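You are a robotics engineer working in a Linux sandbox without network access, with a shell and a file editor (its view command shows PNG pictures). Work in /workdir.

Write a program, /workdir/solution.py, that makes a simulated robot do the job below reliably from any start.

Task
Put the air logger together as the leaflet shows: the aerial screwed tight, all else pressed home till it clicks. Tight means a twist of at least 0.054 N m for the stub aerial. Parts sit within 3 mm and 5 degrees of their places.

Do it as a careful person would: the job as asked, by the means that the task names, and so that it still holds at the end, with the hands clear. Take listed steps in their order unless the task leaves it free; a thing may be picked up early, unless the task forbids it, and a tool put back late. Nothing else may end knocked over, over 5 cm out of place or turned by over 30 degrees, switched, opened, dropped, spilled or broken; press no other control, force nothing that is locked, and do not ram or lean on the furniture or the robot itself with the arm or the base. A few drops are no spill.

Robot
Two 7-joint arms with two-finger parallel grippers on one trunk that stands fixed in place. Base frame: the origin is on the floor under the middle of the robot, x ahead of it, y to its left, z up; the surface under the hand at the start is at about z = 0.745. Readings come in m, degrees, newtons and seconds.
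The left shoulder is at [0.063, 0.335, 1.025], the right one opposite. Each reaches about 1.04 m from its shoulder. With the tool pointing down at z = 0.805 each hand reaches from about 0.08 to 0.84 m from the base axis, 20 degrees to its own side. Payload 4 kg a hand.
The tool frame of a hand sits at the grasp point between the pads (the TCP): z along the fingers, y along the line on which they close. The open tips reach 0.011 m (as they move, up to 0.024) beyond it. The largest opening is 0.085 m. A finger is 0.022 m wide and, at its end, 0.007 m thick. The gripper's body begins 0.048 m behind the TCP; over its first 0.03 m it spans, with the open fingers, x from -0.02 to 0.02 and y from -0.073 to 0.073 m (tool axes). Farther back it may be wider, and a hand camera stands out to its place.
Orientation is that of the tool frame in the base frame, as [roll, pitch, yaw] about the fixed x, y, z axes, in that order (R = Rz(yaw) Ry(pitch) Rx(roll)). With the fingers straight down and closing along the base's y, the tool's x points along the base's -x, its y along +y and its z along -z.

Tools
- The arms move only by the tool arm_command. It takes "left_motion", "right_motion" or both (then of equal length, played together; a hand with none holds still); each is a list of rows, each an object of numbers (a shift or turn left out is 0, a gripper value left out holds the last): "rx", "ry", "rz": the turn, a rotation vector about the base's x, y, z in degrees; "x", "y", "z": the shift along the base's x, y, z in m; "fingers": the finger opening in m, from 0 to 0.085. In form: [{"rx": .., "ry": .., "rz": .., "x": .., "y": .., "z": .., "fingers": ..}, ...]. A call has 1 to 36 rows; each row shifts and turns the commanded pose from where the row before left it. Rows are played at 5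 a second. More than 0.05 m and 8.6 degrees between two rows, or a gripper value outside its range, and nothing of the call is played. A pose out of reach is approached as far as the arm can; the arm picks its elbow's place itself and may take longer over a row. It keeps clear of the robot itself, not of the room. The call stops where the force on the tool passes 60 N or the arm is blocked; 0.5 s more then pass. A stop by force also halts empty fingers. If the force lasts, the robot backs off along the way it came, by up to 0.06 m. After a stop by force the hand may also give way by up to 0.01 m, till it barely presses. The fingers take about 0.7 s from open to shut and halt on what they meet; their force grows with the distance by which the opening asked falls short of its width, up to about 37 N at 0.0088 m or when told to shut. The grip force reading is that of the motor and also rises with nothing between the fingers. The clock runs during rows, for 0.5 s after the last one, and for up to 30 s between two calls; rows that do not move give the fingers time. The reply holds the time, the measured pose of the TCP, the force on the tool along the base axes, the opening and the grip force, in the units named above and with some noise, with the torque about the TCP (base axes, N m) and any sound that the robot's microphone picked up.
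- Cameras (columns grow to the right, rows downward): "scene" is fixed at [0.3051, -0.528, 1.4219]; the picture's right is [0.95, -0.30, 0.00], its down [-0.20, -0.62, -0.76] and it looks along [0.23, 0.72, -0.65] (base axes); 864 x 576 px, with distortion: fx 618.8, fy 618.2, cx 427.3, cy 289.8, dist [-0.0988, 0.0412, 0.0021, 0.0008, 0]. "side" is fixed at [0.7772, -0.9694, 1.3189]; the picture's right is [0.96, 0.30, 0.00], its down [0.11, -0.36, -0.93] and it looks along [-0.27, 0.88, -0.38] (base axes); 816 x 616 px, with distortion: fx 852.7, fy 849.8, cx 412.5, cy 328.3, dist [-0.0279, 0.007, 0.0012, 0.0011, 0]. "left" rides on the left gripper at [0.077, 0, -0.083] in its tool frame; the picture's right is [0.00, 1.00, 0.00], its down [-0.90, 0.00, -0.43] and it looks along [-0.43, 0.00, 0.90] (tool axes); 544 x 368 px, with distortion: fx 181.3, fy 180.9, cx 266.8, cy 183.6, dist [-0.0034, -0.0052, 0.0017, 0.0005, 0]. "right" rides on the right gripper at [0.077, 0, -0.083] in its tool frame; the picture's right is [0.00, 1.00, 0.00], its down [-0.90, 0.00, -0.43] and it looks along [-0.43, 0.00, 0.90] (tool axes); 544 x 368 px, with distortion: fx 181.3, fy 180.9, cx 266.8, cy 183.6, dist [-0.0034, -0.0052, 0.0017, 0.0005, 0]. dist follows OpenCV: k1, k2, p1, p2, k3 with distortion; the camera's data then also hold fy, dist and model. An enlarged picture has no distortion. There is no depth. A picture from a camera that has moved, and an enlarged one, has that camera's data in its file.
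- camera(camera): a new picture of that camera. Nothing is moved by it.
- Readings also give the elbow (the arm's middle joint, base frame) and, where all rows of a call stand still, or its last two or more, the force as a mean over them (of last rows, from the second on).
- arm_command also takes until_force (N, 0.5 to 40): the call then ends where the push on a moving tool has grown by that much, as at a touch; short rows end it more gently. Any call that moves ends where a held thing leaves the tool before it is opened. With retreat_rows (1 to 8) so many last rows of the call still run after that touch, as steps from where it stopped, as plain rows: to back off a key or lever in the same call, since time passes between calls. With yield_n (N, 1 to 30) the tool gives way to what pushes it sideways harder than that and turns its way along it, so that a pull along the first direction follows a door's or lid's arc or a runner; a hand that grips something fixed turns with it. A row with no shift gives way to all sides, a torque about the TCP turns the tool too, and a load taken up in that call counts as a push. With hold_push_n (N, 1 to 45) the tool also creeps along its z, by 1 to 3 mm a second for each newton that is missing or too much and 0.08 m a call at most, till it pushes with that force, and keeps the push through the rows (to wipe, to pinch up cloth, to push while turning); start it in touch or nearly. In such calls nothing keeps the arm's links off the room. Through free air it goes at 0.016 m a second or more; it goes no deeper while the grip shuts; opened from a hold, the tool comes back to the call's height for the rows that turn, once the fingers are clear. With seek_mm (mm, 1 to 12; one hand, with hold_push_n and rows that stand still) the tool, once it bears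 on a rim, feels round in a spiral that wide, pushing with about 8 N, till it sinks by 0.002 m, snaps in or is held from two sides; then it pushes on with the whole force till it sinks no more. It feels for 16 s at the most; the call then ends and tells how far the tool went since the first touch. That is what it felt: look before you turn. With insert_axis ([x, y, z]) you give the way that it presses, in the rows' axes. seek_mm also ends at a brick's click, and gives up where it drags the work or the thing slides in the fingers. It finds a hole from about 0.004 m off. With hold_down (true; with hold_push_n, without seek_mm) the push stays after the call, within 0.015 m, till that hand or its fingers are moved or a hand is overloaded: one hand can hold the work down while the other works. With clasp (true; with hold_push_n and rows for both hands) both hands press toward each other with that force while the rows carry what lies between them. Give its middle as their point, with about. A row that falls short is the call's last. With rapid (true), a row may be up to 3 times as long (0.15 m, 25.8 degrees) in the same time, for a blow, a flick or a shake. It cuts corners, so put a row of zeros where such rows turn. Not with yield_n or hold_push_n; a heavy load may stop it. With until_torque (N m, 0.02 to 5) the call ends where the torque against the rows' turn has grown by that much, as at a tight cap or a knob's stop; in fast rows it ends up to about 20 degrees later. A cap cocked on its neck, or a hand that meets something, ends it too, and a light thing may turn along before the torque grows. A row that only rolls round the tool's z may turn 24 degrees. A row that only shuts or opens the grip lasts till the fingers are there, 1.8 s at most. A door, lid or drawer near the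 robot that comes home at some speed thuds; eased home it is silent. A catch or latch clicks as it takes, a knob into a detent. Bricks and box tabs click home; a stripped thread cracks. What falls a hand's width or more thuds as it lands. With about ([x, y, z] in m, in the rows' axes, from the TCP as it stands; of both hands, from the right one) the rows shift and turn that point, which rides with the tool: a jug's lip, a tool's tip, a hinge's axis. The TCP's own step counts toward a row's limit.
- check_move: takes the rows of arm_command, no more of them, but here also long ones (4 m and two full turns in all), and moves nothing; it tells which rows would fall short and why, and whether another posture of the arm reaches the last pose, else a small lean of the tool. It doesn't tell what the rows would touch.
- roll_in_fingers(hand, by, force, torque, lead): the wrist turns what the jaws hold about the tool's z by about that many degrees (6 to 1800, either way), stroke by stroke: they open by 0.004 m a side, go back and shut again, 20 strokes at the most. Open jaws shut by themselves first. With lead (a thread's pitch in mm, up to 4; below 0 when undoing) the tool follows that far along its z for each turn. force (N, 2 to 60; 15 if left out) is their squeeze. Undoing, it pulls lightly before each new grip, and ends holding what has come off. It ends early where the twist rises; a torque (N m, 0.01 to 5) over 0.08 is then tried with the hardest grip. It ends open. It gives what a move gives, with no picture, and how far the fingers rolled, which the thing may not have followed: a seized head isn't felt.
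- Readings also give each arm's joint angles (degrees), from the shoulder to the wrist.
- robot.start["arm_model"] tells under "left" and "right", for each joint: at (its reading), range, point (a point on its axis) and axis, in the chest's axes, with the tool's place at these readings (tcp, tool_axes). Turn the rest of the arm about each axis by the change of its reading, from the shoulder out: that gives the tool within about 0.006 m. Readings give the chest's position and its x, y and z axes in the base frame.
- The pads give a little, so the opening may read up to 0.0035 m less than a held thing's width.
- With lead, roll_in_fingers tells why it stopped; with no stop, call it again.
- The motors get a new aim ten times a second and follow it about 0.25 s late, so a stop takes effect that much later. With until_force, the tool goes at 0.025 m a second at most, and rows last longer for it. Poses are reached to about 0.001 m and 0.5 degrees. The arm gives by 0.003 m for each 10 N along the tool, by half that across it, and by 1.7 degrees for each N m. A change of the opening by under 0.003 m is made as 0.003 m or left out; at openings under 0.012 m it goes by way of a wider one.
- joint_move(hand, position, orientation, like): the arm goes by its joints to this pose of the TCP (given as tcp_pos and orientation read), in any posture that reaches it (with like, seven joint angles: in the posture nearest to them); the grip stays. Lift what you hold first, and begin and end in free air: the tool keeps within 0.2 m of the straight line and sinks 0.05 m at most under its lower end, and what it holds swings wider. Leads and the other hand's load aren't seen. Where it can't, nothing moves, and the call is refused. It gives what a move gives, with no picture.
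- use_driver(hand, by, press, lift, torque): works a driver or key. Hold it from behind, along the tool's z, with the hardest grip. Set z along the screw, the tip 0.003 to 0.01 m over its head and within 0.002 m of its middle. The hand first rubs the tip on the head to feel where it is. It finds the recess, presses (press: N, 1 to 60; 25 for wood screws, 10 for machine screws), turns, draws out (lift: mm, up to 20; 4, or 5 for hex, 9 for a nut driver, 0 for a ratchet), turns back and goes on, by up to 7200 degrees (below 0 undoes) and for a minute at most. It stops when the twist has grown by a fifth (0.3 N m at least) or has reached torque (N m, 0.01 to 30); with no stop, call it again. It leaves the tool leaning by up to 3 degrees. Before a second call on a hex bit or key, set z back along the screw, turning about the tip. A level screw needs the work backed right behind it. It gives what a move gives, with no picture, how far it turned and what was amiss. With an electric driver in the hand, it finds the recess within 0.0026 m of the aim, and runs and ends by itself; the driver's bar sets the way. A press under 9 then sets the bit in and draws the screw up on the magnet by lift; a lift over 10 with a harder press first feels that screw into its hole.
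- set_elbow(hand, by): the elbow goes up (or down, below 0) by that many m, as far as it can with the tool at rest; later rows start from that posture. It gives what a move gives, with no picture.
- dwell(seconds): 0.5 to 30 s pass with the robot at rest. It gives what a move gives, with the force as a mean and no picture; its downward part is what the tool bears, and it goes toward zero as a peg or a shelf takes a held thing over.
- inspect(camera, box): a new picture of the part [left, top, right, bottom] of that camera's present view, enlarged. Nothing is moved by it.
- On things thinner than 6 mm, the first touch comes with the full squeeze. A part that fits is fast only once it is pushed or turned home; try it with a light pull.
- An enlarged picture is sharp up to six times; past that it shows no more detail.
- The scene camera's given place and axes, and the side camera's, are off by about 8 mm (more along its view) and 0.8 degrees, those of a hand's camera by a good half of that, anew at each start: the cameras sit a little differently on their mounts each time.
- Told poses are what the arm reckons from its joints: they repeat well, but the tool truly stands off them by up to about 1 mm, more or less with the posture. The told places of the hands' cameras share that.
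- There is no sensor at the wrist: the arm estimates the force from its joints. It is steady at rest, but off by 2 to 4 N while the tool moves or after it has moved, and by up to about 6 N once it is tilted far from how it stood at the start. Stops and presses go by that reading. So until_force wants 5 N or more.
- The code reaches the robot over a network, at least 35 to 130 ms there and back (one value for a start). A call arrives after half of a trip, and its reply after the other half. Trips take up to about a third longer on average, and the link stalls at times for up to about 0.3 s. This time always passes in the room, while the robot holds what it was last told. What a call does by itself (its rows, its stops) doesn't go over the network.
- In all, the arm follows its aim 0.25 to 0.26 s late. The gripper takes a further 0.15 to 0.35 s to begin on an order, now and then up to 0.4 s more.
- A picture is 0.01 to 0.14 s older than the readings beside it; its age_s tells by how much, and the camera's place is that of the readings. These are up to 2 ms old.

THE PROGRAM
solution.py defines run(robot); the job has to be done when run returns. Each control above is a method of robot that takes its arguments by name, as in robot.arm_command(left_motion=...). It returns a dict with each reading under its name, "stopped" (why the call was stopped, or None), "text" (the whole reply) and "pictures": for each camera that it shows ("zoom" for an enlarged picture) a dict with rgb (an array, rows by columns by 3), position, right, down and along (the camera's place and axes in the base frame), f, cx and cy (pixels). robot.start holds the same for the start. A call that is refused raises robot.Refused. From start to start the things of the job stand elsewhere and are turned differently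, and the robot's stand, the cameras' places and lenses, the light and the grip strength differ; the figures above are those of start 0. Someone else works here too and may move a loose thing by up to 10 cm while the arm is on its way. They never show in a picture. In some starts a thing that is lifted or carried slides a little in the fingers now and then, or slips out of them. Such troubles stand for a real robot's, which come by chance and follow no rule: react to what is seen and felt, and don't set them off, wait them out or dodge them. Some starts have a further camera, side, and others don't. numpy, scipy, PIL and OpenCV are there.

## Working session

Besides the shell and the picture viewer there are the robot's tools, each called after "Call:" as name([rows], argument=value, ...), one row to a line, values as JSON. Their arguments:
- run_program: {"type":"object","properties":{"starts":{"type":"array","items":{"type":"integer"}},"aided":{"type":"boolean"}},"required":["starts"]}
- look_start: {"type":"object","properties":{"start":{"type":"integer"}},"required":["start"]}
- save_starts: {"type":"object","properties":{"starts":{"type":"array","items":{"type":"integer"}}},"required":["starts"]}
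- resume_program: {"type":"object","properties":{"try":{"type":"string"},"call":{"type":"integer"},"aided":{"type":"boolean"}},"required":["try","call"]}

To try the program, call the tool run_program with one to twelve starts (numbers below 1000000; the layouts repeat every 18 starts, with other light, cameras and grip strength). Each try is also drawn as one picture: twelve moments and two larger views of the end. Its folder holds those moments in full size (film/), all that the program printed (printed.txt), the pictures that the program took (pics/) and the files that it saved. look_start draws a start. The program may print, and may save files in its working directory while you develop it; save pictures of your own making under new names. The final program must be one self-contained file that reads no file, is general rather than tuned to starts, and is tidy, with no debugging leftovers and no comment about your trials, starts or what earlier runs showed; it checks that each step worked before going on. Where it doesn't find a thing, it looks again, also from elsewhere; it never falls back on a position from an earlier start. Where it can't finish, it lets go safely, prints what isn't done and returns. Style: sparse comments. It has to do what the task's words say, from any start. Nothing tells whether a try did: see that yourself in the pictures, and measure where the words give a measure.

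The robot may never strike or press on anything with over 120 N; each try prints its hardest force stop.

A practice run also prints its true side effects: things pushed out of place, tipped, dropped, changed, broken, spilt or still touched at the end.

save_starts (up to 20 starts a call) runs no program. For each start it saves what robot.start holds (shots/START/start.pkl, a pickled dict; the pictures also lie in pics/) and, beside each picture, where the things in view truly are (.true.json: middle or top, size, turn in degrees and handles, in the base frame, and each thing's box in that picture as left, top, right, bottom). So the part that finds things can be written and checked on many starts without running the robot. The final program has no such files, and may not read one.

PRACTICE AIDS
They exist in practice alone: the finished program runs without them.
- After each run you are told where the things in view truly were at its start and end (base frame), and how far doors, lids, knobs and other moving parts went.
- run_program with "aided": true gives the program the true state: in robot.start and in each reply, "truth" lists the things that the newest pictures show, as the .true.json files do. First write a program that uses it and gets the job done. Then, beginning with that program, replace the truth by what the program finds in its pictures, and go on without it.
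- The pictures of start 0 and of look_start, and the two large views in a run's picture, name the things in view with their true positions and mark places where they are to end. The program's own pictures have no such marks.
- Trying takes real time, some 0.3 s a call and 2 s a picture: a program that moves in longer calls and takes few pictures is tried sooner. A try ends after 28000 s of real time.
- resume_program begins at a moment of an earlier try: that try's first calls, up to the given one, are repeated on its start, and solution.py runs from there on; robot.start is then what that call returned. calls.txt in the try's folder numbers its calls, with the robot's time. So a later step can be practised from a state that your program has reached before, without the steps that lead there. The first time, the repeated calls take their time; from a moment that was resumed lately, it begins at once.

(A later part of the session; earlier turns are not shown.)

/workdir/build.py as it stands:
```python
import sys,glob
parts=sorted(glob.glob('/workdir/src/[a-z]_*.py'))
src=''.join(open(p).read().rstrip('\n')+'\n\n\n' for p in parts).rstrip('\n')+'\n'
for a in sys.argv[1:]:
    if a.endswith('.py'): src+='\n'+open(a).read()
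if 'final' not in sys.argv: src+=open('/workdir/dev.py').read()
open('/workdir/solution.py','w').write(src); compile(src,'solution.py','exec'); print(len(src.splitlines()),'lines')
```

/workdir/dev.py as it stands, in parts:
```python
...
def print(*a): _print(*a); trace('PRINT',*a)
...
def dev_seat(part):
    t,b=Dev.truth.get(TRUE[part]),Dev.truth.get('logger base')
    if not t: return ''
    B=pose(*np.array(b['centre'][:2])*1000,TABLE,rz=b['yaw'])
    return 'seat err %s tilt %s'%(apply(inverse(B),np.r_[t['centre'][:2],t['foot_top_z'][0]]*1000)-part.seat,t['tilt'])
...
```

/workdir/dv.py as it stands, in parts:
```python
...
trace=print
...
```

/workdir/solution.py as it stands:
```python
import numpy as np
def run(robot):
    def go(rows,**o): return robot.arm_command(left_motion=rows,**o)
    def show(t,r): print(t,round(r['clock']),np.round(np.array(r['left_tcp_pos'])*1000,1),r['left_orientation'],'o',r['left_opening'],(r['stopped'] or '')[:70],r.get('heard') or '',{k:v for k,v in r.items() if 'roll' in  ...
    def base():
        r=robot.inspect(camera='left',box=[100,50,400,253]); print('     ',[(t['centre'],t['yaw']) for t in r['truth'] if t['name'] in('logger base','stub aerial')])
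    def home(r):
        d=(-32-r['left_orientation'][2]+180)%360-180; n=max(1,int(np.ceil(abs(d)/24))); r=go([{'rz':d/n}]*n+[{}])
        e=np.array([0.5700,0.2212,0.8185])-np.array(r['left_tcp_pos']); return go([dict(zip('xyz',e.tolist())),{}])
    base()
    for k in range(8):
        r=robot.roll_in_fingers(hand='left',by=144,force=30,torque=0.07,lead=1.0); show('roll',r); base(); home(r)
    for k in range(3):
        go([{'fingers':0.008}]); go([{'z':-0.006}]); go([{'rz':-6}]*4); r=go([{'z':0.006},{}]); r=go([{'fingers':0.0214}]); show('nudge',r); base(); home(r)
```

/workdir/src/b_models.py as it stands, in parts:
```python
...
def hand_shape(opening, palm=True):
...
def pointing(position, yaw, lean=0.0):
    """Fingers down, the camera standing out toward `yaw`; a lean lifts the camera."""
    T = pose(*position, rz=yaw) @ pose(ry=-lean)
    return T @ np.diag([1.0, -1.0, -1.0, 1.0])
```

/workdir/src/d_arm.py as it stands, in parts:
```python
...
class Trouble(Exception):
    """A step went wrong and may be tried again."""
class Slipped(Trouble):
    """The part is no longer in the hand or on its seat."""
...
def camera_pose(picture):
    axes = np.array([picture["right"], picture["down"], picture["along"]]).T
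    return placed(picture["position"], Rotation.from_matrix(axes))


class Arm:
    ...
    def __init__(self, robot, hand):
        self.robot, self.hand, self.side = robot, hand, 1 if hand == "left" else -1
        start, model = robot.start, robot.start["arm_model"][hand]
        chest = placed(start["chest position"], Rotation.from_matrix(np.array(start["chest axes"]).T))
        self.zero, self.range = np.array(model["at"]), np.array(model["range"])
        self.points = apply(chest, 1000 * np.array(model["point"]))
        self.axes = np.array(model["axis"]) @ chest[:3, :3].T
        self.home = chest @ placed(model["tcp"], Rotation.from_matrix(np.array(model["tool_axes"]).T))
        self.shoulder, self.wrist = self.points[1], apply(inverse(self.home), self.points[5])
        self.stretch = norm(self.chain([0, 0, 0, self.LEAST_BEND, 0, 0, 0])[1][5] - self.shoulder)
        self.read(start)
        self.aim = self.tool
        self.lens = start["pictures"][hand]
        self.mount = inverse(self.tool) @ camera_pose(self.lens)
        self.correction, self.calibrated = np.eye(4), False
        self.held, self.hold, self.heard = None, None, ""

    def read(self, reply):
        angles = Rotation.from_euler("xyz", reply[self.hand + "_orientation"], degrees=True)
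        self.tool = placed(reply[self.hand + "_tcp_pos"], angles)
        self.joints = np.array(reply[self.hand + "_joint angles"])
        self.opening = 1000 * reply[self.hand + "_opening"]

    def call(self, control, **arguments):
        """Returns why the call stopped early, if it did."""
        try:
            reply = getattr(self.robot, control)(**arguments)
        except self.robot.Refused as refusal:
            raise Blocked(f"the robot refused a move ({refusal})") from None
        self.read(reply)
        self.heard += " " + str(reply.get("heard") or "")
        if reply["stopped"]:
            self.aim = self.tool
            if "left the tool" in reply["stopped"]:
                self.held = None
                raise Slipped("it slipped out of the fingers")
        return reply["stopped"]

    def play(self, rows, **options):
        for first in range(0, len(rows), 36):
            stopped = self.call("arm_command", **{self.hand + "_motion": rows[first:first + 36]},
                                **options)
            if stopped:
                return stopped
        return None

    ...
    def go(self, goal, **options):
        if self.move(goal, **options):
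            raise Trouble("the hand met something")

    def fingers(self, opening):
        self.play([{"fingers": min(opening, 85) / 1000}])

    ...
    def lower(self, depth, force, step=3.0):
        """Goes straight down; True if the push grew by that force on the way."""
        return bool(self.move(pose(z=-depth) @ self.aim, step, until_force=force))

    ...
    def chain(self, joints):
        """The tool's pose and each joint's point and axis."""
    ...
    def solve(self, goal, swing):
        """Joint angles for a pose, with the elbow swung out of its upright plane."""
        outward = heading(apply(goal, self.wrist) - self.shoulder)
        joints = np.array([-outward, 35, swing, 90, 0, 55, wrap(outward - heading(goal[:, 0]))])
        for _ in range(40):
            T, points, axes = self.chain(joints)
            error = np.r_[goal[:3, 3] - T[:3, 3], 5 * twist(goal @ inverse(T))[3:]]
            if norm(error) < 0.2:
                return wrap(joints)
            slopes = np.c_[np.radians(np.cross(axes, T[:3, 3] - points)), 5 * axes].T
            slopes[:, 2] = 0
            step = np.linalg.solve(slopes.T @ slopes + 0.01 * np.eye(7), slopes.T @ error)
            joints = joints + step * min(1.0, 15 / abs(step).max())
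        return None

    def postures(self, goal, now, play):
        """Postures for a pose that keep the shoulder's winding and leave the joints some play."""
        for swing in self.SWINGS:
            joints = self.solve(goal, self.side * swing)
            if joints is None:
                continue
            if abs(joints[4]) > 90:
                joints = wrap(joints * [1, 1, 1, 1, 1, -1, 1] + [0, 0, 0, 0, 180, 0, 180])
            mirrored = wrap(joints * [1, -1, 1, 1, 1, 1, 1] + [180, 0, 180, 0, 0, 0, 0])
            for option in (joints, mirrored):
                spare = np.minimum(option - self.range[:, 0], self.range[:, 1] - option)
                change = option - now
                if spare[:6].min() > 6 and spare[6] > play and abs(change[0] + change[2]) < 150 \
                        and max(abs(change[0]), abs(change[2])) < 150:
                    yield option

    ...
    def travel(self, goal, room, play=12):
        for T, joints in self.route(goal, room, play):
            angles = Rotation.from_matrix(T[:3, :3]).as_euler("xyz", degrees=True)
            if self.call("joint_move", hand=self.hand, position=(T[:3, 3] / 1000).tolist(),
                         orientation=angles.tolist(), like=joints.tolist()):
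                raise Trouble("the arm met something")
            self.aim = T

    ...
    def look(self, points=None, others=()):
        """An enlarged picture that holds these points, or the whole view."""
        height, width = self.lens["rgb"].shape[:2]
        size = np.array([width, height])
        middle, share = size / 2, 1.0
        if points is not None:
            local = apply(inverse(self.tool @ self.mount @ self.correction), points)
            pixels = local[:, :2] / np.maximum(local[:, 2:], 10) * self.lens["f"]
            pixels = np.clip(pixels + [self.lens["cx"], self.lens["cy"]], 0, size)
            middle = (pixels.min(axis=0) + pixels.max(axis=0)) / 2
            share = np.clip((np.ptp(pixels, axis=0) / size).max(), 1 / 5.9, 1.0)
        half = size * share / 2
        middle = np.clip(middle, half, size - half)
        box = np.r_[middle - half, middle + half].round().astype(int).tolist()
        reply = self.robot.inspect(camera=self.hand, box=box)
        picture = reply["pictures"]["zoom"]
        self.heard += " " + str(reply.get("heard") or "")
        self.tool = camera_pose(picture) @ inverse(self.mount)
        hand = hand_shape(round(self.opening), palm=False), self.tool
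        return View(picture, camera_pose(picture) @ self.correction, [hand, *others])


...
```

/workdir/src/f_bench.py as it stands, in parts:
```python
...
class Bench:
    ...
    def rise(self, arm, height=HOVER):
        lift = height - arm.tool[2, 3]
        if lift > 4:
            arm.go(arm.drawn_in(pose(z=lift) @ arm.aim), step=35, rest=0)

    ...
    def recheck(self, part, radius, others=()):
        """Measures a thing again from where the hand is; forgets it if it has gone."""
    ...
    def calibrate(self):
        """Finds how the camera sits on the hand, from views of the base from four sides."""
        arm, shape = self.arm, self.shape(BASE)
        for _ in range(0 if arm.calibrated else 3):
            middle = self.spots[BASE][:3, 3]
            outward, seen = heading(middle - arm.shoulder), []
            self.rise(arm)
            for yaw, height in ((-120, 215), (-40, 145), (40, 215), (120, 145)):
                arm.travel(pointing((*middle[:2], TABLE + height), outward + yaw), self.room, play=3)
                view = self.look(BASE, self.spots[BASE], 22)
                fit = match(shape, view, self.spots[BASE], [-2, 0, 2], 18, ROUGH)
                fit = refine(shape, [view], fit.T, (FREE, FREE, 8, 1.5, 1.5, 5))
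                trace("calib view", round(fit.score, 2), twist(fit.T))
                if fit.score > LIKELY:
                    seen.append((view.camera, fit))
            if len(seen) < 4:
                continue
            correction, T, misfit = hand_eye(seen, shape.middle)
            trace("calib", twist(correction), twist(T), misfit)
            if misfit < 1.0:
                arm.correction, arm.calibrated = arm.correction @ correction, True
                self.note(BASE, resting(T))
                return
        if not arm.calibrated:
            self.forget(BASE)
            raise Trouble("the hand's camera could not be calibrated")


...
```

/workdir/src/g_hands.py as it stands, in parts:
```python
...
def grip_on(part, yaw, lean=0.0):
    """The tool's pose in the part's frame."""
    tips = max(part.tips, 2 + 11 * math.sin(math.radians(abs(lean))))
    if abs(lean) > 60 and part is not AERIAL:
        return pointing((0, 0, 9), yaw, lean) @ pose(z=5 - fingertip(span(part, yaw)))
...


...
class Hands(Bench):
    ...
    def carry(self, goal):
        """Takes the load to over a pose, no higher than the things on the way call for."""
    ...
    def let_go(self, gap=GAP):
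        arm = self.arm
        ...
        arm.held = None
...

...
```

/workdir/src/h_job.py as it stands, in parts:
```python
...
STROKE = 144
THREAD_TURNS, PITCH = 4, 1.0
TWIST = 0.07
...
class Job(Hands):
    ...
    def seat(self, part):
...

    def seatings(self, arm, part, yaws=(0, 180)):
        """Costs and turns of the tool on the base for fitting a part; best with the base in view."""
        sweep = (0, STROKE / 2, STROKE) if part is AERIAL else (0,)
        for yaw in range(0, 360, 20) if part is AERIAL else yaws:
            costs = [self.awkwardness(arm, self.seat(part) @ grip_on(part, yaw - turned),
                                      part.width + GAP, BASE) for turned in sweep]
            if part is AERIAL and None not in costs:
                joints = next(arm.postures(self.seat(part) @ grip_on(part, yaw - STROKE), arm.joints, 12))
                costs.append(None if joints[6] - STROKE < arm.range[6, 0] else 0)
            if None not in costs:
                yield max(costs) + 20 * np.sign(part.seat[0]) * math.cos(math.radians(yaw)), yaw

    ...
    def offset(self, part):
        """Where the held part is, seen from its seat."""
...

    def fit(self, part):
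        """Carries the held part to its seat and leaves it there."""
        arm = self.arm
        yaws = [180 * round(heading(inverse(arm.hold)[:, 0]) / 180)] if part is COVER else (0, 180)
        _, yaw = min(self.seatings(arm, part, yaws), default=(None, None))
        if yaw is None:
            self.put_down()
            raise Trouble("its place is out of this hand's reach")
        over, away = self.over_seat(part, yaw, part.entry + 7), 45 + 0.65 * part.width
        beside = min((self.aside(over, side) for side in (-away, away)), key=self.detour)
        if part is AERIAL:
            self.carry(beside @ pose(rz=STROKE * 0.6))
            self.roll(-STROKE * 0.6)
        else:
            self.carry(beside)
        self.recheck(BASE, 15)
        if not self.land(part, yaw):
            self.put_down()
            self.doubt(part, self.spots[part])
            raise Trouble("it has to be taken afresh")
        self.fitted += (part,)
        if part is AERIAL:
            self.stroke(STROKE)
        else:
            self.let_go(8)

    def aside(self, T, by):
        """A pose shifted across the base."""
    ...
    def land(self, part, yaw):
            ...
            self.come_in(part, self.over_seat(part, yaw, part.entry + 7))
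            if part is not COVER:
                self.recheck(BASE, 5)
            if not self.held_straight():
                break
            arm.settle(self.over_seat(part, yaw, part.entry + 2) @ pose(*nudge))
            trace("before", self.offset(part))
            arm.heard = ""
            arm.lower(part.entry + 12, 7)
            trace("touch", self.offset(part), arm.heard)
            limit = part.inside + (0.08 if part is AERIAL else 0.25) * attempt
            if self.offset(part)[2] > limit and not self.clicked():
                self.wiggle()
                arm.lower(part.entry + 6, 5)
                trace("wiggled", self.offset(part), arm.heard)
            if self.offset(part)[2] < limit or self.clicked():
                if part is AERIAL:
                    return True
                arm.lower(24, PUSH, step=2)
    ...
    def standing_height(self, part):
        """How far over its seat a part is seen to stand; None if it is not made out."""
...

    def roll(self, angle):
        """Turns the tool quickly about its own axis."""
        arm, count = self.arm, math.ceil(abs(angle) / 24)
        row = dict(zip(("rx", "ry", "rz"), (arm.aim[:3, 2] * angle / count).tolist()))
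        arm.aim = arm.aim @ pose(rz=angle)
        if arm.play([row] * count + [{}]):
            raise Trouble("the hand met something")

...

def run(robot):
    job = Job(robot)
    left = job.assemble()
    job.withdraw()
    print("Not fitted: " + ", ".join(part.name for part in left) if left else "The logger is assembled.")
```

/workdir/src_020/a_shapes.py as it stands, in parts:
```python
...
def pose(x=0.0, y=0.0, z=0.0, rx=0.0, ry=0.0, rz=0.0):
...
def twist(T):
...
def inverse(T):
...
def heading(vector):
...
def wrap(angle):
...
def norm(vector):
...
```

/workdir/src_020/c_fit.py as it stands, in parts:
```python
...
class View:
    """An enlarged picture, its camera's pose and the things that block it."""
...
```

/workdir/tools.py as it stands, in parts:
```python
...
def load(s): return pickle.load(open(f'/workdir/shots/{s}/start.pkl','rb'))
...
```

```bash
cd /workdir && python - <<'E'
def sub(f,a,b,n=1):
    s=open(f).read(); assert s.count(a)>=1,(f,a); assert n!=1 or s.count(a)==1,(f,a,s.count(a)); open(f,'w').write(s.replace(a,b))
f='src/d_arm.py'
sub(f,'''        self.tool = camera_pose(picture) @ inverse(self.mount)
        hand = hand_shape(round(self.opening), palm=False), self.tool
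        return View(picture, camera_pose(picture) @ self.correction, [hand, *others])
''','''        hand = hand_shape(round(self.opening), palm=False), self.tool
        return View(picture, camera, [hand, *others])
''')
sub(f,'''        middle, share = size / 2, 1.0
''','''        camera, middle, share = self.tool @ self.mount, size / 2, 1.0
''')
sub(f,'inverse(self.tool @ self.mount @ self.correction), points','inverse(camera), points')
sub(f,'''        self.correction, self.calibrated = np.eye(4), False
''','''        self.calibrated = False
''')
sub(f,'''        joints = np.array([-outward, 35, swing, 90, 0, 55, wrap(outward - heading(goal[:, 0]))])
''','''        roll = wrap(outward - heading(goal[:, 0]))
        joints = np.array([-self.side * outward, 35, swing, 90, 0, 55, self.side * roll])
''')
sub(f,'''        self.heard += " " + str(reply.get("heard") or "")
        if reply["stopped"]:
''','''        self.heard += " " + str(reply.get("heard") or "")
        self.reply = reply
        if any("out of reach" in key for key in reply) and norm(twist(inverse(self.tool) @ self.aim)) > 8:
            self.aim = self.tool
            raise Trouble("the arm fell short")
        if reply["stopped"]:
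''')
sub(f,'''        self.held, self.hold, self.heard = None, None, ""
''','''        self.held, self.hold, self.heard, self.reply = None, None, "", start
''')
sub('src/f_bench.py','arm.correction, arm.calibrated = arm.correction @ correction, True','arm.mount, arm.calibrated = arm.mount @ correction, True')
f='src/h_job.py'
sub(f,'''                joints = next(arm.postures(self.seat(part) @ grip_on(part, yaw - STROKE), arm.joints, 12))
                costs.append(None if joints[6] - STROKE < arm.range[6, 0] else 0)
''','''                rolls = [next(arm.postures(self.seat(part) @ grip_on(part, yaw - turned), arm.joints, 12))[6]
                         for turned in (0, STROKE)]
                costs.append(None if np.ptp(rolls) > 180 else max(costs) + max(0, np.abs(rolls).max() - 125))
''')
sub(f,'''        beside = min((self.aside(over, side) for side in (-away, away)), key=self.detour)
        if part is AERIAL:
            self.carry(beside @ pose(rz=STROKE * 0.6))
            self.roll(-STROKE * 0.6)
        else:
            self.carry(beside)
''','''        self.carry(min((self.aside(over, side) for side in (-away, away)), key=self.detour))
''')
sub(f,'''        if part is AERIAL:
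            self.stroke(STROKE)
        else:
            self.let_go(8)
''','''        if part is not AERIAL:
            self.let_go(8)
''')
sub(f,'''            arm.lower(part.entry + 12, 7)
            trace("touch", self.offset(part), arm.heard)
''','''            if not arm.lower(part.entry + 12, 7):
                break
            trace("touch", self.offset(part), arm.heard)
''')
a=open(f).read(); i=a.index('    def roll(self, angle):'); j=a.index("def run(robot):")
a=a[:i]+'''    def wind_back(self, yaw, height=0.0):
        """Turns the open hand back round the aerial, for a new grip."""
        arm, goal = self.arm, self.seat(AERIAL) @ pose(z=height) @ grip_on(AERIAL, yaw)
        angle = heading((inverse(arm.aim) @ goal)[:, 0])
        count = math.ceil(abs(angle) / 24) or 1
        row = dict(zip(("rx", "ry", "rz"), (arm.aim[:3, 2] * angle / count).tolist()))
        arm.aim = arm.aim @ pose(rz=angle)
        if arm.play([row] * count + [{}]):
            raise Trouble("the hand met something")
        arm.go(goal)

    def stroke(self, angle):
        """Turns the aerial, pressing so that the thread takes and the logger stays put."""
        arm = self.arm
        arm.fingers(AERIAL.width - 4.4)
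        if arm.opening < AERIAL.width - 3:
            raise Trouble("the fingers closed on nothing")
        arm.go(pose(z=-6) @ arm.aim, rest=0)
        arm.go(arm.aim @ pose(rz=angle), rest=0)
        arm.go(pose(z=6) @ arm.aim)
        arm.fingers(AERIAL.width + 9)

    def straddle(self):
        """Brings the open fingers down round the aerial on its post; returns how high it stands."""
        arm = self.arm
        _, yaw = min(self.seatings(arm, AERIAL), default=(0, 0))
        self.rise(arm)
        arm.fingers(AERIAL.width + GAP)
        arm.travel(self.seat(AERIAL) @ pose(z=85) @ grip_on(AERIAL, yaw), self.room)
        self.recheck(BASE, 15)
        height = self.standing_height(AERIAL)
        if height is None:
            self.fitted = self.fitted[:-1]
            raise Slipped("it is not on its post")
        arm.go(self.seat(AERIAL) @ pose(z=height) @ grip_on(AERIAL, yaw), step=8)
        return height

    def screw(self):
        """Turns the aerial down its thread, and at the last by feel, till twice running it is tight."""
        arm, tight = self.arm, False
        height = THREAD if arm.held else self.straddle() - 1
        arm.held = None
        yaw = heading((inverse(self.seat(AERIAL)) @ arm.tool)[:, 0])
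        while height > 0.9 * PITCH:
            self.stroke(STROKE)
            height -= PITCH * STROKE / 360
            self.wind_back(yaw, height)
            trace("stroke", height, arm.joints, dev_seat(AERIAL))
        for _ in range(16):
            stopped = arm.call("roll_in_fingers", hand=arm.hand, by=STROKE, force=30, torque=TWIST, lead=PITCH)
            arm.aim = arm.tool
            trace("roll", stopped, arm.reply.get("fingers rolled"))
            if tight and "twist" in str(stopped) and arm.reply.get("fingers rolled", 0) < 15:
                return arm.go(pose(z=75) @ arm.aim)
            tight = "twist" in str(stopped)
            self.wind_back(yaw)
            if tight:
                self.stroke(16)
                self.wind_back(yaw)
        raise Trouble("it does not come tight")


'''+a[j:]
a=a.replace("THREAD_TURNS, PITCH = 4, 1.0","THREAD, PITCH = 4.0, 1.0")
open(f,'w').write(a)
E
grep -n 'correction' src/*.py | head; python - <<'E'
import sys; sys.path.insert(0,'/workdir')
from dv import *
class R: pass
r=R(); r.start=pickle.load(open('/workdir/shots/4/start.pkl','rb'))
for h in ('left','right'):
    arm=Arm(r,h); s=arm.side
    for yaw in (-150,-60,0,60,150):
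        q=arm.solve(pointing((500,150*s,800),yaw*s),20*s); print(h,yaw,q.round(),arm.chain(q)[1][3].round())
E
python build.py
```

```text
src/f_bench.py:187:            correction, T, misfit = hand_eye(seen, shape.middle)
src/f_bench.py:188:            trace("calib", twist(correction), twist(T), misfit)
src/f_bench.py:190:                arm.mount, arm.calibrated = arm.mount @ correction, True
src/f_bench.py:199:    """The camera's correction and the thing's pose that agree best with all the views."""
left -150 [ 35.  41.  20. 100. -19.  43. 145.] [ 290.  176. 1342.]
left -60 [ 35.  41.  20. 100. -19.  43.  55.] [ 290.  176. 1342.]
left 0 [ 35.  41.  20. 100. -19.  43.  -5.] [ 290.  176. 1342.]
left 60 [ 35.  41.  20. 100. -19.  43. -65.] [ 290.  176. 1342.]
left 150 [  35.   41.   20.  100.  -19.   43. -155.] [ 290.  176. 1342.]
right -150 [  9.  42. -20.  99.  20.  43. 111.] [ 337. -291. 1339.]
right -60 [  9.  42. -20.  99.  20.  43.  21.] [ 337. -291. 1339.]
right 0 [  9.  42. -20.  99.  20.  43. -39.] [ 337. -291. 1339.]
right 60 [  9.  42. -20.  99.  20.  43. -99.] [ 337. -291. 1339.]
right 150 [  9.  42. -20.  99.  20.  43. 171.] [ 337. -291. 1339.]
1729 lines
```

```bash
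cd /workdir && sed -i 's/self.solve(goal, self.side \* swing)/self.solve(goal, swing)/' src/d_arm.py && python build.py
```

```text
1729 lines
```

Call:
run_program(starts=[4,5,8,9], aided=true)

```text
start 4: the program ran to its end; ended at 641 s after 391 calls; force stops 0; side effects: none; picture: runs/024_start4/film.png
truly, at the start (base frame, m): logger base middle [0.613, -0.099, 0.768], turned -86.0 degrees; battery pack middle [0.394, 0.379, 0.753], turned 48.0 degrees; dust sensor middle [0.379, 0.168, 0.753], turned -98.0 degrees; display module middle [0.451, 0.031, 0.757], turned -163.0 degrees; gas sensor middle [0.5, 0.106, 0.754], turned -26.0 degrees; logger cover middle [0.532, 0.223, 0.759], turned -173.0 degrees; inlet cap middle [0.544, 0.019, 0.753], turned -171.0 degrees; menu knob middle [0.346, 0.092, 0.753], turned -109.0 degrees; stub aerial middle [0.495, -0.093, 0.79], turned 78.0 degrees; steel thumb nut middle [0.495, -0.458, 0.849], turned -90.0 degrees; fan guard middle [0.495, -0.5, 0.839], turned -90.0 degrees; dust filter middle [0.495, -0.5, 0.831], turned -90.0 degrees; fan shroud middle [0.495, -0.5, 0.822], turned -90.0 degrees; aerial holder middle [0.495, -0.093, 0.752], turned -102.0 degrees; steel thumb nut middle [0.495, -0.542, 0.849], turned -90.0 degrees; file server middle [0.495, -0.5, 0.797], turned -90.0 degrees
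truly, at the end (base frame, m): logger base middle [0.612, -0.095, 0.768], turned -87.0 degrees; battery pack middle [0.609, -0.04, 0.761], turned 93.0 degrees; dust sensor middle [0.611, -0.077, 0.761], turned -177.0 degrees; display module middle [0.613, -0.117, 0.764], turned -87.0 degrees; gas sensor middle [0.615, -0.148, 0.762], turned 21.0 degrees; logger cover middle [0.612, -0.095, 0.765], turned -87.0 degrees; inlet cap middle [0.611, -0.077, 0.782], turned 134.0 degrees; menu knob middle [0.616, -0.167, 0.788], turned -71.0 degrees; stub aerial middle [0.608, -0.017, 0.819], turned 124.0 degrees; air logger leaflet middle [0.792, 0.095, 0.878], turned -83.0 degrees; aerial holder middle [0.495, -0.093, 0.752], turned -102.0 degrees
The logger is assembled.
real 923 cpu 38 pictures 113

start 5: the program ran to its end; ended at 651 s after 373 calls; force stops 0; side effects: none; picture: runs/024_start5/film.png
truly, at the start (base frame, m): logger base middle [0.443, 0.163, 0.768], turned 93.0 degrees; battery pack middle [0.635, 0.242, 0.753], turned -50.0 degrees; dust sensor middle [0.544, 0.396, 0.753], turned 87.0 degrees; display module middle [0.434, 0.338, 0.757], turned -35.0 degrees; gas sensor middle [0.343, 0.314, 0.754], turned 14.0 degrees; logger cover middle [0.391, -0.131, 0.759], turned -73.0 degrees; inlet cap middle [0.625, 0.101, 0.753], turned -166.0 degrees; menu knob middle [0.358, 0.039, 0.753], turned 157.0 degrees; stub aerial middle [0.627, -0.062, 0.79], turned 77.0 degrees; aerial holder middle [0.627, -0.062, 0.752], turned -103.0 degrees
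truly, at the end (base frame, m): logger base middle [0.442, 0.165, 0.768], turned 93.0 degrees; battery pack middle [0.445, 0.11, 0.761], turned 93.0 degrees; dust sensor middle [0.443, 0.147, 0.761], turned -177.0 degrees; display module middle [0.441, 0.187, 0.764], turned -87.0 degrees; gas sensor middle [0.439, 0.218, 0.762], turned -72.0 degrees; logger cover middle [0.442, 0.165, 0.765], turned 93.0 degrees; inlet cap middle [0.443, 0.147, 0.782], turned -32.0 degrees; menu knob middle [0.438, 0.237, 0.788], turned 117.0 degrees; stub aerial middle [0.446, 0.087, 0.819], turned -171.0 degrees; aerial holder middle [0.627, -0.062, 0.752], turned -103.0 degrees; steel thumb nut middle [0.495, -0.458, 0.849], turned -90.0 degrees; fan guard middle [0.495, -0.5, 0.839], turned -90.0 degrees; dust filter middle [0.495, -0.5, 0.831], turned -90.0 degrees; steel thumb nut middle [0.495, -0.542, 0.849], turned -90.0 degrees; fan shroud middle [0.495, -0.5, 0.822], turned -90.0 degrees; air logger leaflet middle [0.792, 0.12, 0.878], turned -91.0 degrees
display: the display is not where it was
inlet cap: it slipped out of the fingers
The logger is assembled.
real 904 cpu 59 pictures 114

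start 8: the program ran to its end; ended at 525 s after 302 calls; force stops 0; side effects: none; picture: runs/024_start8/film.png
truly, at the start (base frame, m): logger base middle [0.492, 0.198, 0.768], turned 162.0 degrees; battery pack middle [0.448, 0.377, 0.753], turned -142.0 degrees; dust sensor middle [0.478, 0.107, 0.753], turned -99.0 degrees; display module middle [0.669, 0.205, 0.757], turned 127.0 degrees; gas sensor middle [0.505, 0.288, 0.754], turned 131.0 degrees; logger cover middle [0.4, 0.0, 0.759], turned -96.0 degrees; inlet cap middle [0.54, 0.364, 0.753], turned -79.0 degrees; menu knob middle [0.673, 0.128, 0.753], turned -171.0 degrees; stub aerial middle [0.579, 0.012, 0.79], turned 101.0 degrees; aerial holder middle [0.579, 0.012, 0.752], turned -79.0 degrees
truly, at the end (base frame, m): logger base middle [0.492, 0.203, 0.768], turned 159.0 degrees; battery pack middle [0.543, 0.183, 0.761], turned -21.0 degrees; dust sensor middle [0.508, 0.196, 0.761], turned 69.0 degrees; display module middle [0.471, 0.211, 0.764], turned 159.0 degrees; gas sensor middle [0.442, 0.222, 0.762], turned 113.0 degrees; logger cover middle [0.492, 0.203, 0.765], turned 159.0 degrees; inlet cap middle [0.508, 0.196, 0.782], turned 84.0 degrees; menu knob middle [0.424, 0.229, 0.788], turned 175.0 degrees; stub aerial middle [0.564, 0.174, 0.819], turned -147.0 degrees; aerial holder middle [0.579, 0.012, 0.752], turned -79.0 degrees; air logger leaflet middle [0.837, 0.044, 0.878], turned -80.0 degrees; steel thumb nut middle [0.545, -0.408, 0.849], turned -90.0 degrees; fan guard middle [0.545, -0.45, 0.839], turned -90.0 degrees; steel thumb nut middle [0.545, -0.492, 0.849], turned -90.0 degrees; dust filter middle [0.545, -0.45, 0.831],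 turned -90.0 degrees; fan shroud middle [0.545, -0.45, 0.822], turned -90.0 degrees
The logger is assembled.
real 726 cpu 28 pictures 88

start 9: the program ran to its end; ended at 511 s after 322 calls; force stops 0; side effects: none; picture: runs/024_start9/film.png
truly, at the start (base frame, m): logger base middle [0.47, 0.114, 0.768], turned -86.0 degrees; battery pack middle [0.451, 0.278, 0.753], turned 96.0 degrees; dust sensor middle [0.34, 0.192, 0.753], turned 43.0 degrees; display module middle [0.293, -0.018, 0.757], turned -81.0 degrees; gas sensor middle [0.503, 0.398, 0.754], turned 138.0 degrees; logger cover middle [0.376, 0.017, 0.759], turned 82.0 degrees; inlet cap middle [0.35, 0.28, 0.753], turned -81.0 degrees; menu knob middle [0.396, 0.151, 0.753], turned 98.0 degrees; stub aerial middle [0.494, -0.064, 0.79], turned 103.0 degrees; aerial holder middle [0.494, -0.064, 0.752], turned -77.0 degrees; air logger leaflet middle [0.729, 0.023, 0.878], turned -88.0 degrees
truly, at the end (base frame, m): logger base middle [0.471, 0.115, 0.768], turned -84.0 degrees; battery pack middle [0.465, 0.169, 0.761], turned 96.0 degrees; dust sensor middle [0.469, 0.133, 0.761], turned 6.0 degrees; display module middle [0.473, 0.093, 0.764], turned 96.0 degrees; gas sensor middle [0.477, 0.062, 0.762], turned -127.0 degrees; logger cover middle [0.471, 0.115, 0.765], turned -84.0 degrees; inlet cap middle [0.469, 0.133, 0.782], turned 174.0 degrees; menu knob middle [0.479, 0.043, 0.788], turned -161.0 degrees; stub aerial middle [0.463, 0.192, 0.819], turned -161.0 degrees; aerial holder middle [0.494, -0.064, 0.752], turned -77.0 degrees; steel thumb nut middle [0.495, -0.458, 0.849], turned -90.0 degrees; air logger leaflet middle [0.729, 0.023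, 0.878], turned -88.0 degrees; fan guard middle [0.495, -0.5, 0.839], turned -90.0 degrees; dust filter middle [0.495, -0.5, 0.831], turned -90.0 degrees; steel thumb nut middle [0.495, -0.542, 0.849], turned -90.0 degrees; fan shroud middle [0.495, -0.5, 0.822], turned -90.0 degrees
inlet cap: the inlet cap is not where it was
The logger is assembled.
real 737 cpu 33 pictures 95
```

```bash
cd /workdir; ls; ls runs; wc -l src/*.py; for s in 4 5 8 9; do echo == $s; grep -E '^(carry|come_in|touch|wiggled|pushed|DONE|PRINT|shift|put_down|plan|roll|examine|DROPPED)' runs/024_start$s/trace.txt | cut -c1-170 | head -80; done
```

```text
build.py
dev.py
dv.py
exp
layouts.txt
pics
runs
shots
solution.py
src
src_020
start0
tools.py
002_start0
003_start0
004_start0
005_start0
006_start0
007_start0
008_start0
009_start1
009_start10
009_start11
009_start12
009_start2
009_start3
009_start4
009_start5
009_start6
009_start7
009_start8
009_start9
010_start0
010_start13
010_start14
010_start15
010_start16
010_start17
011_start3
012_start3
013_start3
014_start3
015_start3
016_start3
017_start3
018_start0
018_start1
018_start2
019_start2
019_start4
019_start6
019_start7
020_start0
020_start1
021_start4
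021_start6
022_start6
023_start6
024_start4
024_start5
024_start8
024_start9
  229 src/a_shapes.py
  118 src/b_models.py
  176 src/c_fit.py
  268 src/d_arm.py
  119 src/e_find.py
  215 src/f_bench.py
  205 src/g_hands.py
  322 src/h_job.py
 1652 total
== 4
plan left -15.352688409758205 180
carry 0 2
come_in 0.0
touch [-0.27  0.53  1.05]  
pushed [-0.79  0.11 -0.05]   snap
DONE battery ['snap'] 1.0 height [-0.01 -0.23  0.  ] seat err [-0.08  0.84  0.4 ] tilt 0
plan left -19.34445894879235 0
carry 15 2
come_in 30.0
touch [ 0.43 -0.09  1.02]  
pushed [-0.48 -0.33 -0.18]   snap
DONE dust sensor ['snap'] 0.97 height [-0.02 -0.12  0.23] seat err [-0.1  -0.74  0.4 ] tilt 0
plan right -19.129554122538366 0
carry 40 2
come_in 0.0
touch [-0.21  0.22  1.11]  
pushed [ 0.26 -0.68 -0.19]   snap
DONE display ['snap'] 0.93 height [-0.    0.31  0.13] seat err [0.09 0.46 0.4 ] tilt 0
plan right -19.994276846173378 45
carry 0 2
come_in 0.0
touch [-0.33  0.45  0.7 ]  
pushed [-0.25  0.2  -1.7 ]   snap
DONE gas sensor ['snap'] 0.86 height [-0.    0.39 -0.19] seat err [ 0.08 -0.7   0.4 ] tilt 0
plan left 0.691029828782599 180
carry 45 2
come_in 40.0
touch [0.4  0.43 1.27]  
pushed [ 0.17 -0.01 -0.03]   snap
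DONE cover ['snap'] 0.99 height [-0.02  0.01 -0.21] seat err [0. 0. 0.] tilt 0
plan left -19.875622367282798 330
carry 0 2
come_in 0.0
touch [-0.09  0.12  1.09]  
pushed [-0.27 -0.36  0.09]   snap
DONE inlet cap ['snap'] 0.59 height [-0.01 -0.04  0.44] seat err [-0.1  -0.74  0.6 ] tilt 0
plan right -19.89597823834367 60
carry 45 2
come_in 0.0
touch [0.23 0.55 7.98]  
wiggled [ 0.19 -0.05  7.68]    
touch [0.11 0.6  8.29]  
wiggled [-0.79  0.67  8.79]    
touch [-0.07 -0.02  8.29]  
wiggled [-0.65  0.32  8.29]    
touch [0.64 0.16 7.49]  
wiggled [ 0.88 -0.75  7.79]    
touch [0.19 1.11 8.6 ]  
wiggled [0.3 1.2 8.5]    
touch [ 0.51 -0.27  8.3 ]  
wiggled [ 0.   -0.34  8.2 ]    
touch [-0.29 -0.13  8.71]  
wiggled [-1.24 -0.14  8.91]    
touch [ 1.14  0.22 -0.09]  
pushed [ 1.07 -0.18 -1.39]   snap
DONE menu knob ['snap'] 0.94 height [-0.    0.34  0.25] seat err [0.06 0.49 0.  ] tilt 0
plan right 17.52978097148437 0
carry 0 2
come_in 0.0
touch [-0.   -0.06  3.71]  
roll None 144.0
roll the twist at the wrist rose to the torque asked for 111.0
roll the twist at the wrist rose to the torque asked for 2.0
DONE aerial [] 0.88 height [0.02 0.02 0.07] seat err [-0.1   0.09  0.  ] tilt 0
PRINT The logger is assembled.
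PRINT real 923 cpu 38 pictures 113
== 5
plan left -18.63276031444536 0
carry 0 2
come_in 0.0
touch [ 0.07 -0.34  1.2 ]  
pushed [-0.33  0.43 -0.  ]   snap
DONE battery ['snap'] 0.99 height [-0.02 -0.23  0.61] seat err [-0.08 -0.12  0.4 ] tilt 0
plan left -19.659595657419533 0
carry 0 2
come_in 0.0
touch [-0.26 -0.39  1.18]  
pushed [-0.15 -0.19 -1.72]   snap
DONE dust sensor ['snap'] 0.8 height [-0.01 -0.27  0.23] seat err [-0.03 -0.06  0.4 ] tilt 0
plan left -18.78884786258446 0
PRINT display: the display is not where it was
plan left -12.515363949415207 0
carry 0 2
come_in 0.0
touch [-0.02  0.29  0.98]  
pushed [ 0.18  0.18 -0.12]   snap
DONE display ['snap'] 0.95 height [0.01 0.08 0.44] seat err [ 0.02 -0.15  0.4 ] tilt 0
plan left -19.91520925919005 0
carry 0 2
come_in 0.0
touch [-0.02  0.47  0.99]  
pushed [ 0.01  0.11 -1.31]   snap
DONE gas sensor ['snap'] 0.79 height [0.   0.18 0.4 ] seat err [-0.91  0.27  0.4 ] tilt 0
plan left 0.6115982690845726 0
carry 5 2
come_in 0.0
touch [ 0.12 -0.04  1.11]  
pushed [ 0.12 -0.04 -0.09]   snap
DONE cover ['snap'] 0.93 height [ 0.01 -0.08  0.52] seat err [0. 0. 0.] tilt 0
plan left -19.812297026647197 345
PRINT inlet cap: it slipped out of the fingers
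examine inlet cap [625.9 100.5] 0.6 [625.41 100.17 745.85  -1.58  -0.32  17.7 ] tilt 2 true-est [-0.33  0.62 -0.9 ] tilt 0
examine inlet cap [626. 102.] 0.64 [625.28 100.68 745.67  -0.68   1.15   3.44] tilt 1 true-est [-0.44  0.22 -0.71] tilt 0
plan left -19.938954204358758 120
carry 0 2
come_in 0.0
touch [-0.26 -0.07  1.29]  
pushed [ 0.14  0.01 -0.31]   snap
DONE inlet cap ['snap'] 0.75 height [-0.01 -0.17  0.8 ] seat err [-0.03 -0.06  0.6 ] tilt 0
plan left -19.961605747800203 315
carry 0 2
come_in 0.0
touch [-0.14 -1.15  8.92]  
wiggled [ 0.01 -0.41  8.42]    
touch [ 0.25 -0.08  8.03]  
wiggled [-0.54  0.08  8.83]    
touch [ 0.17 -0.18  0.14]  
pushed [ 0.04  0.13 -4.46]   snap
DONE menu knob ['snap'] 0.95 height [ 0.    0.06 -0.04] seat err [0.11 0.23 0.  ] tilt 0
plan left -18.439217116148697 0
carry 0 2
come_in 0.0
touch [-0.05  0.21  4.08]  
roll None 144.0
roll the twist at the wrist rose to the torque asked for 110.0
roll the twist at the wrist rose to the torque asked for 1.0
DONE aerial [] 0.83 height [-0.01 -0.19  0.13] seat err [-0.1   0.09  0.  ] tilt 0
PRINT The logger is assembled.
PRINT real 904 cpu 59 pictures 114
== 8
plan left -18.944673854613225 0
carry 0 2
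come_in 0.0
touch [-0.71 -0.08  1.18]  
pushed [ 0.43 -0.03 -0.12]   snap
DONE battery ['snap'] 1.0 height [ 0.02 -0.2  -0.3 ] seat err [-0.02  1.05  0.4 ] tilt 0
plan left -19.3162999808242 0
carry 0 2
come_in 0.0
touch [0.13 0.41 1.37]  
pushed [0.84 0.34 0.27]   snap
DONE dust sensor ['snap'] 0.97 height [-0.02 -0.2   0.25] seat err [ 0.29 -0.5   0.4 ] tilt 0
plan left -18.637981226430195 0
carry 0 2
come_in 5.0
touch [0.52 0.12 1.58]  
pushed [0.61 0.02 0.18]   snap
DONE display ['snap'] 0.99 height [0.01 0.22 0.28] seat err [0.13 0.22 0.4 ] tilt 0
plan left -19.871624146771396 0
carry 0 2
come_in 0.0
touch [-0.28  0.03  1.02]  
pushed [-0.02  0.4  -1.98]   snap
DONE gas sensor ['snap'] 0.69 height [-0.    0.15  0.16] seat err [ 0.76 -0.41  0.4 ] tilt 0
plan left 1.688392241050614 0
carry 0 2
come_in 0.0
touch [ 0.09 -0.06  1.6 ]  
pushed [ 0.63 -0.09  0.2 ]   snap
DONE cover ['snap'] 0.98 height [ 0.04  0.03 -0.19] seat err [0. 0. 0.] tilt 0
plan left -19.890822431817 0
carry 0 2
come_in 0.0
touch [-0.69 -0.2   1.19]  
pushed [ 0.07 -0.09 -0.01]   snap
DONE inlet cap ['snap'] 0.81 height [-0.   -0.15  0.67] seat err [-0.02  0.45  0.6 ] tilt 0
plan left -19.86354262003113 345
carry 0 2
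come_in 0.0
touch [-0.02 -0.25  0.7 ]  
pushed [-0.73  0.16 -4.3 ]   snap
DONE menu knob ['snap'] 0.87 height [ 0.    0.26 -0.1 ] seat err [-0.22 -0.86  0.  ] tilt 0
plan left -13.029362999813078 0
carry 0 2
come_in 0.0
touch [-0.26  0.1   4.08]  
roll None 144.0
roll the twist at the wrist rose to the torque asked for 111.0
roll the twist at the wrist rose to the torque asked for 2.0
DONE aerial [] 0.9 height [-0.08 -0.09 -0.2 ] seat err [0.39 1.27 0.  ] tilt 0
PRINT The logger is assembled.
PRINT real 726 cpu 28 pictures 88
== 9
plan left -17.4690354735687 0
carry 0 2
come_in 0.0
touch [-0.4  -0.21  1.25]  
pushed [-0.63 -0.59 -0.05]   snap
DONE battery ['snap'] 0.99 height [-0.02 -0.24  0.07] seat err [-0.15 -0.15  0.4 ] tilt 0
plan left -19.340252680851926 270
carry 0 2
come_in 20.0
touch [-0.13  0.39  0.99]  
pushed [ 0.03  0.64 -0.61]   snap
DONE dust sensor ['snap'] 0.97 height [ 0.   -0.2   0.04] seat err [-0.03  0.26  0.4 ] tilt 0
plan left -10.51839420402116 0
carry 0 2
come_in 20.0
touch [0.63 0.78 3.39]  
wiggled [0.38 0.09 1.29]    
pushed [0.16 0.1  0.09]     snap
DONE display ['snap'] 0.81 height [-0.    0.14  0.22] seat err [ 0.02 -0.54  0.4 ] tilt 0
plan left -19.71883922557717 0
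carry 0 2
come_in 0.0
touch [0.   0.72 1.01]  
pushed [-0.03 -0.51 -1.89]   snap
DONE gas sensor ['snap'] 0.88 height [-0.    0.28 -0.04] seat err [0.15 0.29 0.4 ] tilt 0
plan left 42.67586525667623 180
carry 10 2
come_in 0.0
touch [ 0.24 -0.    1.26]  
pushed [-0.53 -0.44 -0.04]   snap
DONE cover ['snap'] 0.97 height [0.01 0.01 0.09] seat err [0. 0. 0.] tilt 0
plan left -19.938651091424845 345
PRINT inlet cap: the inlet cap is not where it was
plan left -19.87816802559005 345
carry 0 2
come_in 0.0
touch [-0.59 -0.47 -0.11]  snap
pushed [-0.33  0.42 -0.51]  snap 
DONE inlet cap ['snap'] 0.61 height [-0.01 -0.18  0.57] seat err [-0.1  -0.74  0.6 ] tilt 0
plan left -19.03884955125835 0
carry 0 2
come_in 0.0
touch [0.58 0.07 0.6 ]  
pushed [ 1.22 -0.02 -4.5 ]   snap
DONE menu knob ['snap'] 0.84 height [-0.    0.2   0.07] seat err [-0.82  0.04  0.  ] tilt 0
plan left 8.065540763073578 270
carry 0 2
come_in 0.0
touch [ 0.06 -0.3   3.9 ]  
roll None 144.0
roll the twist at the wrist rose to the torque asked for 111.0
roll the twist at the wrist rose to the torque asked for 2.0
DONE aerial [] 0.81 height [0.15 0.01 0.1 ] seat err [0.59 0.09 0.  ] tilt 0
PRINT The logger is assembled.
PRINT real 737 cpu 33 pictures 95
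```

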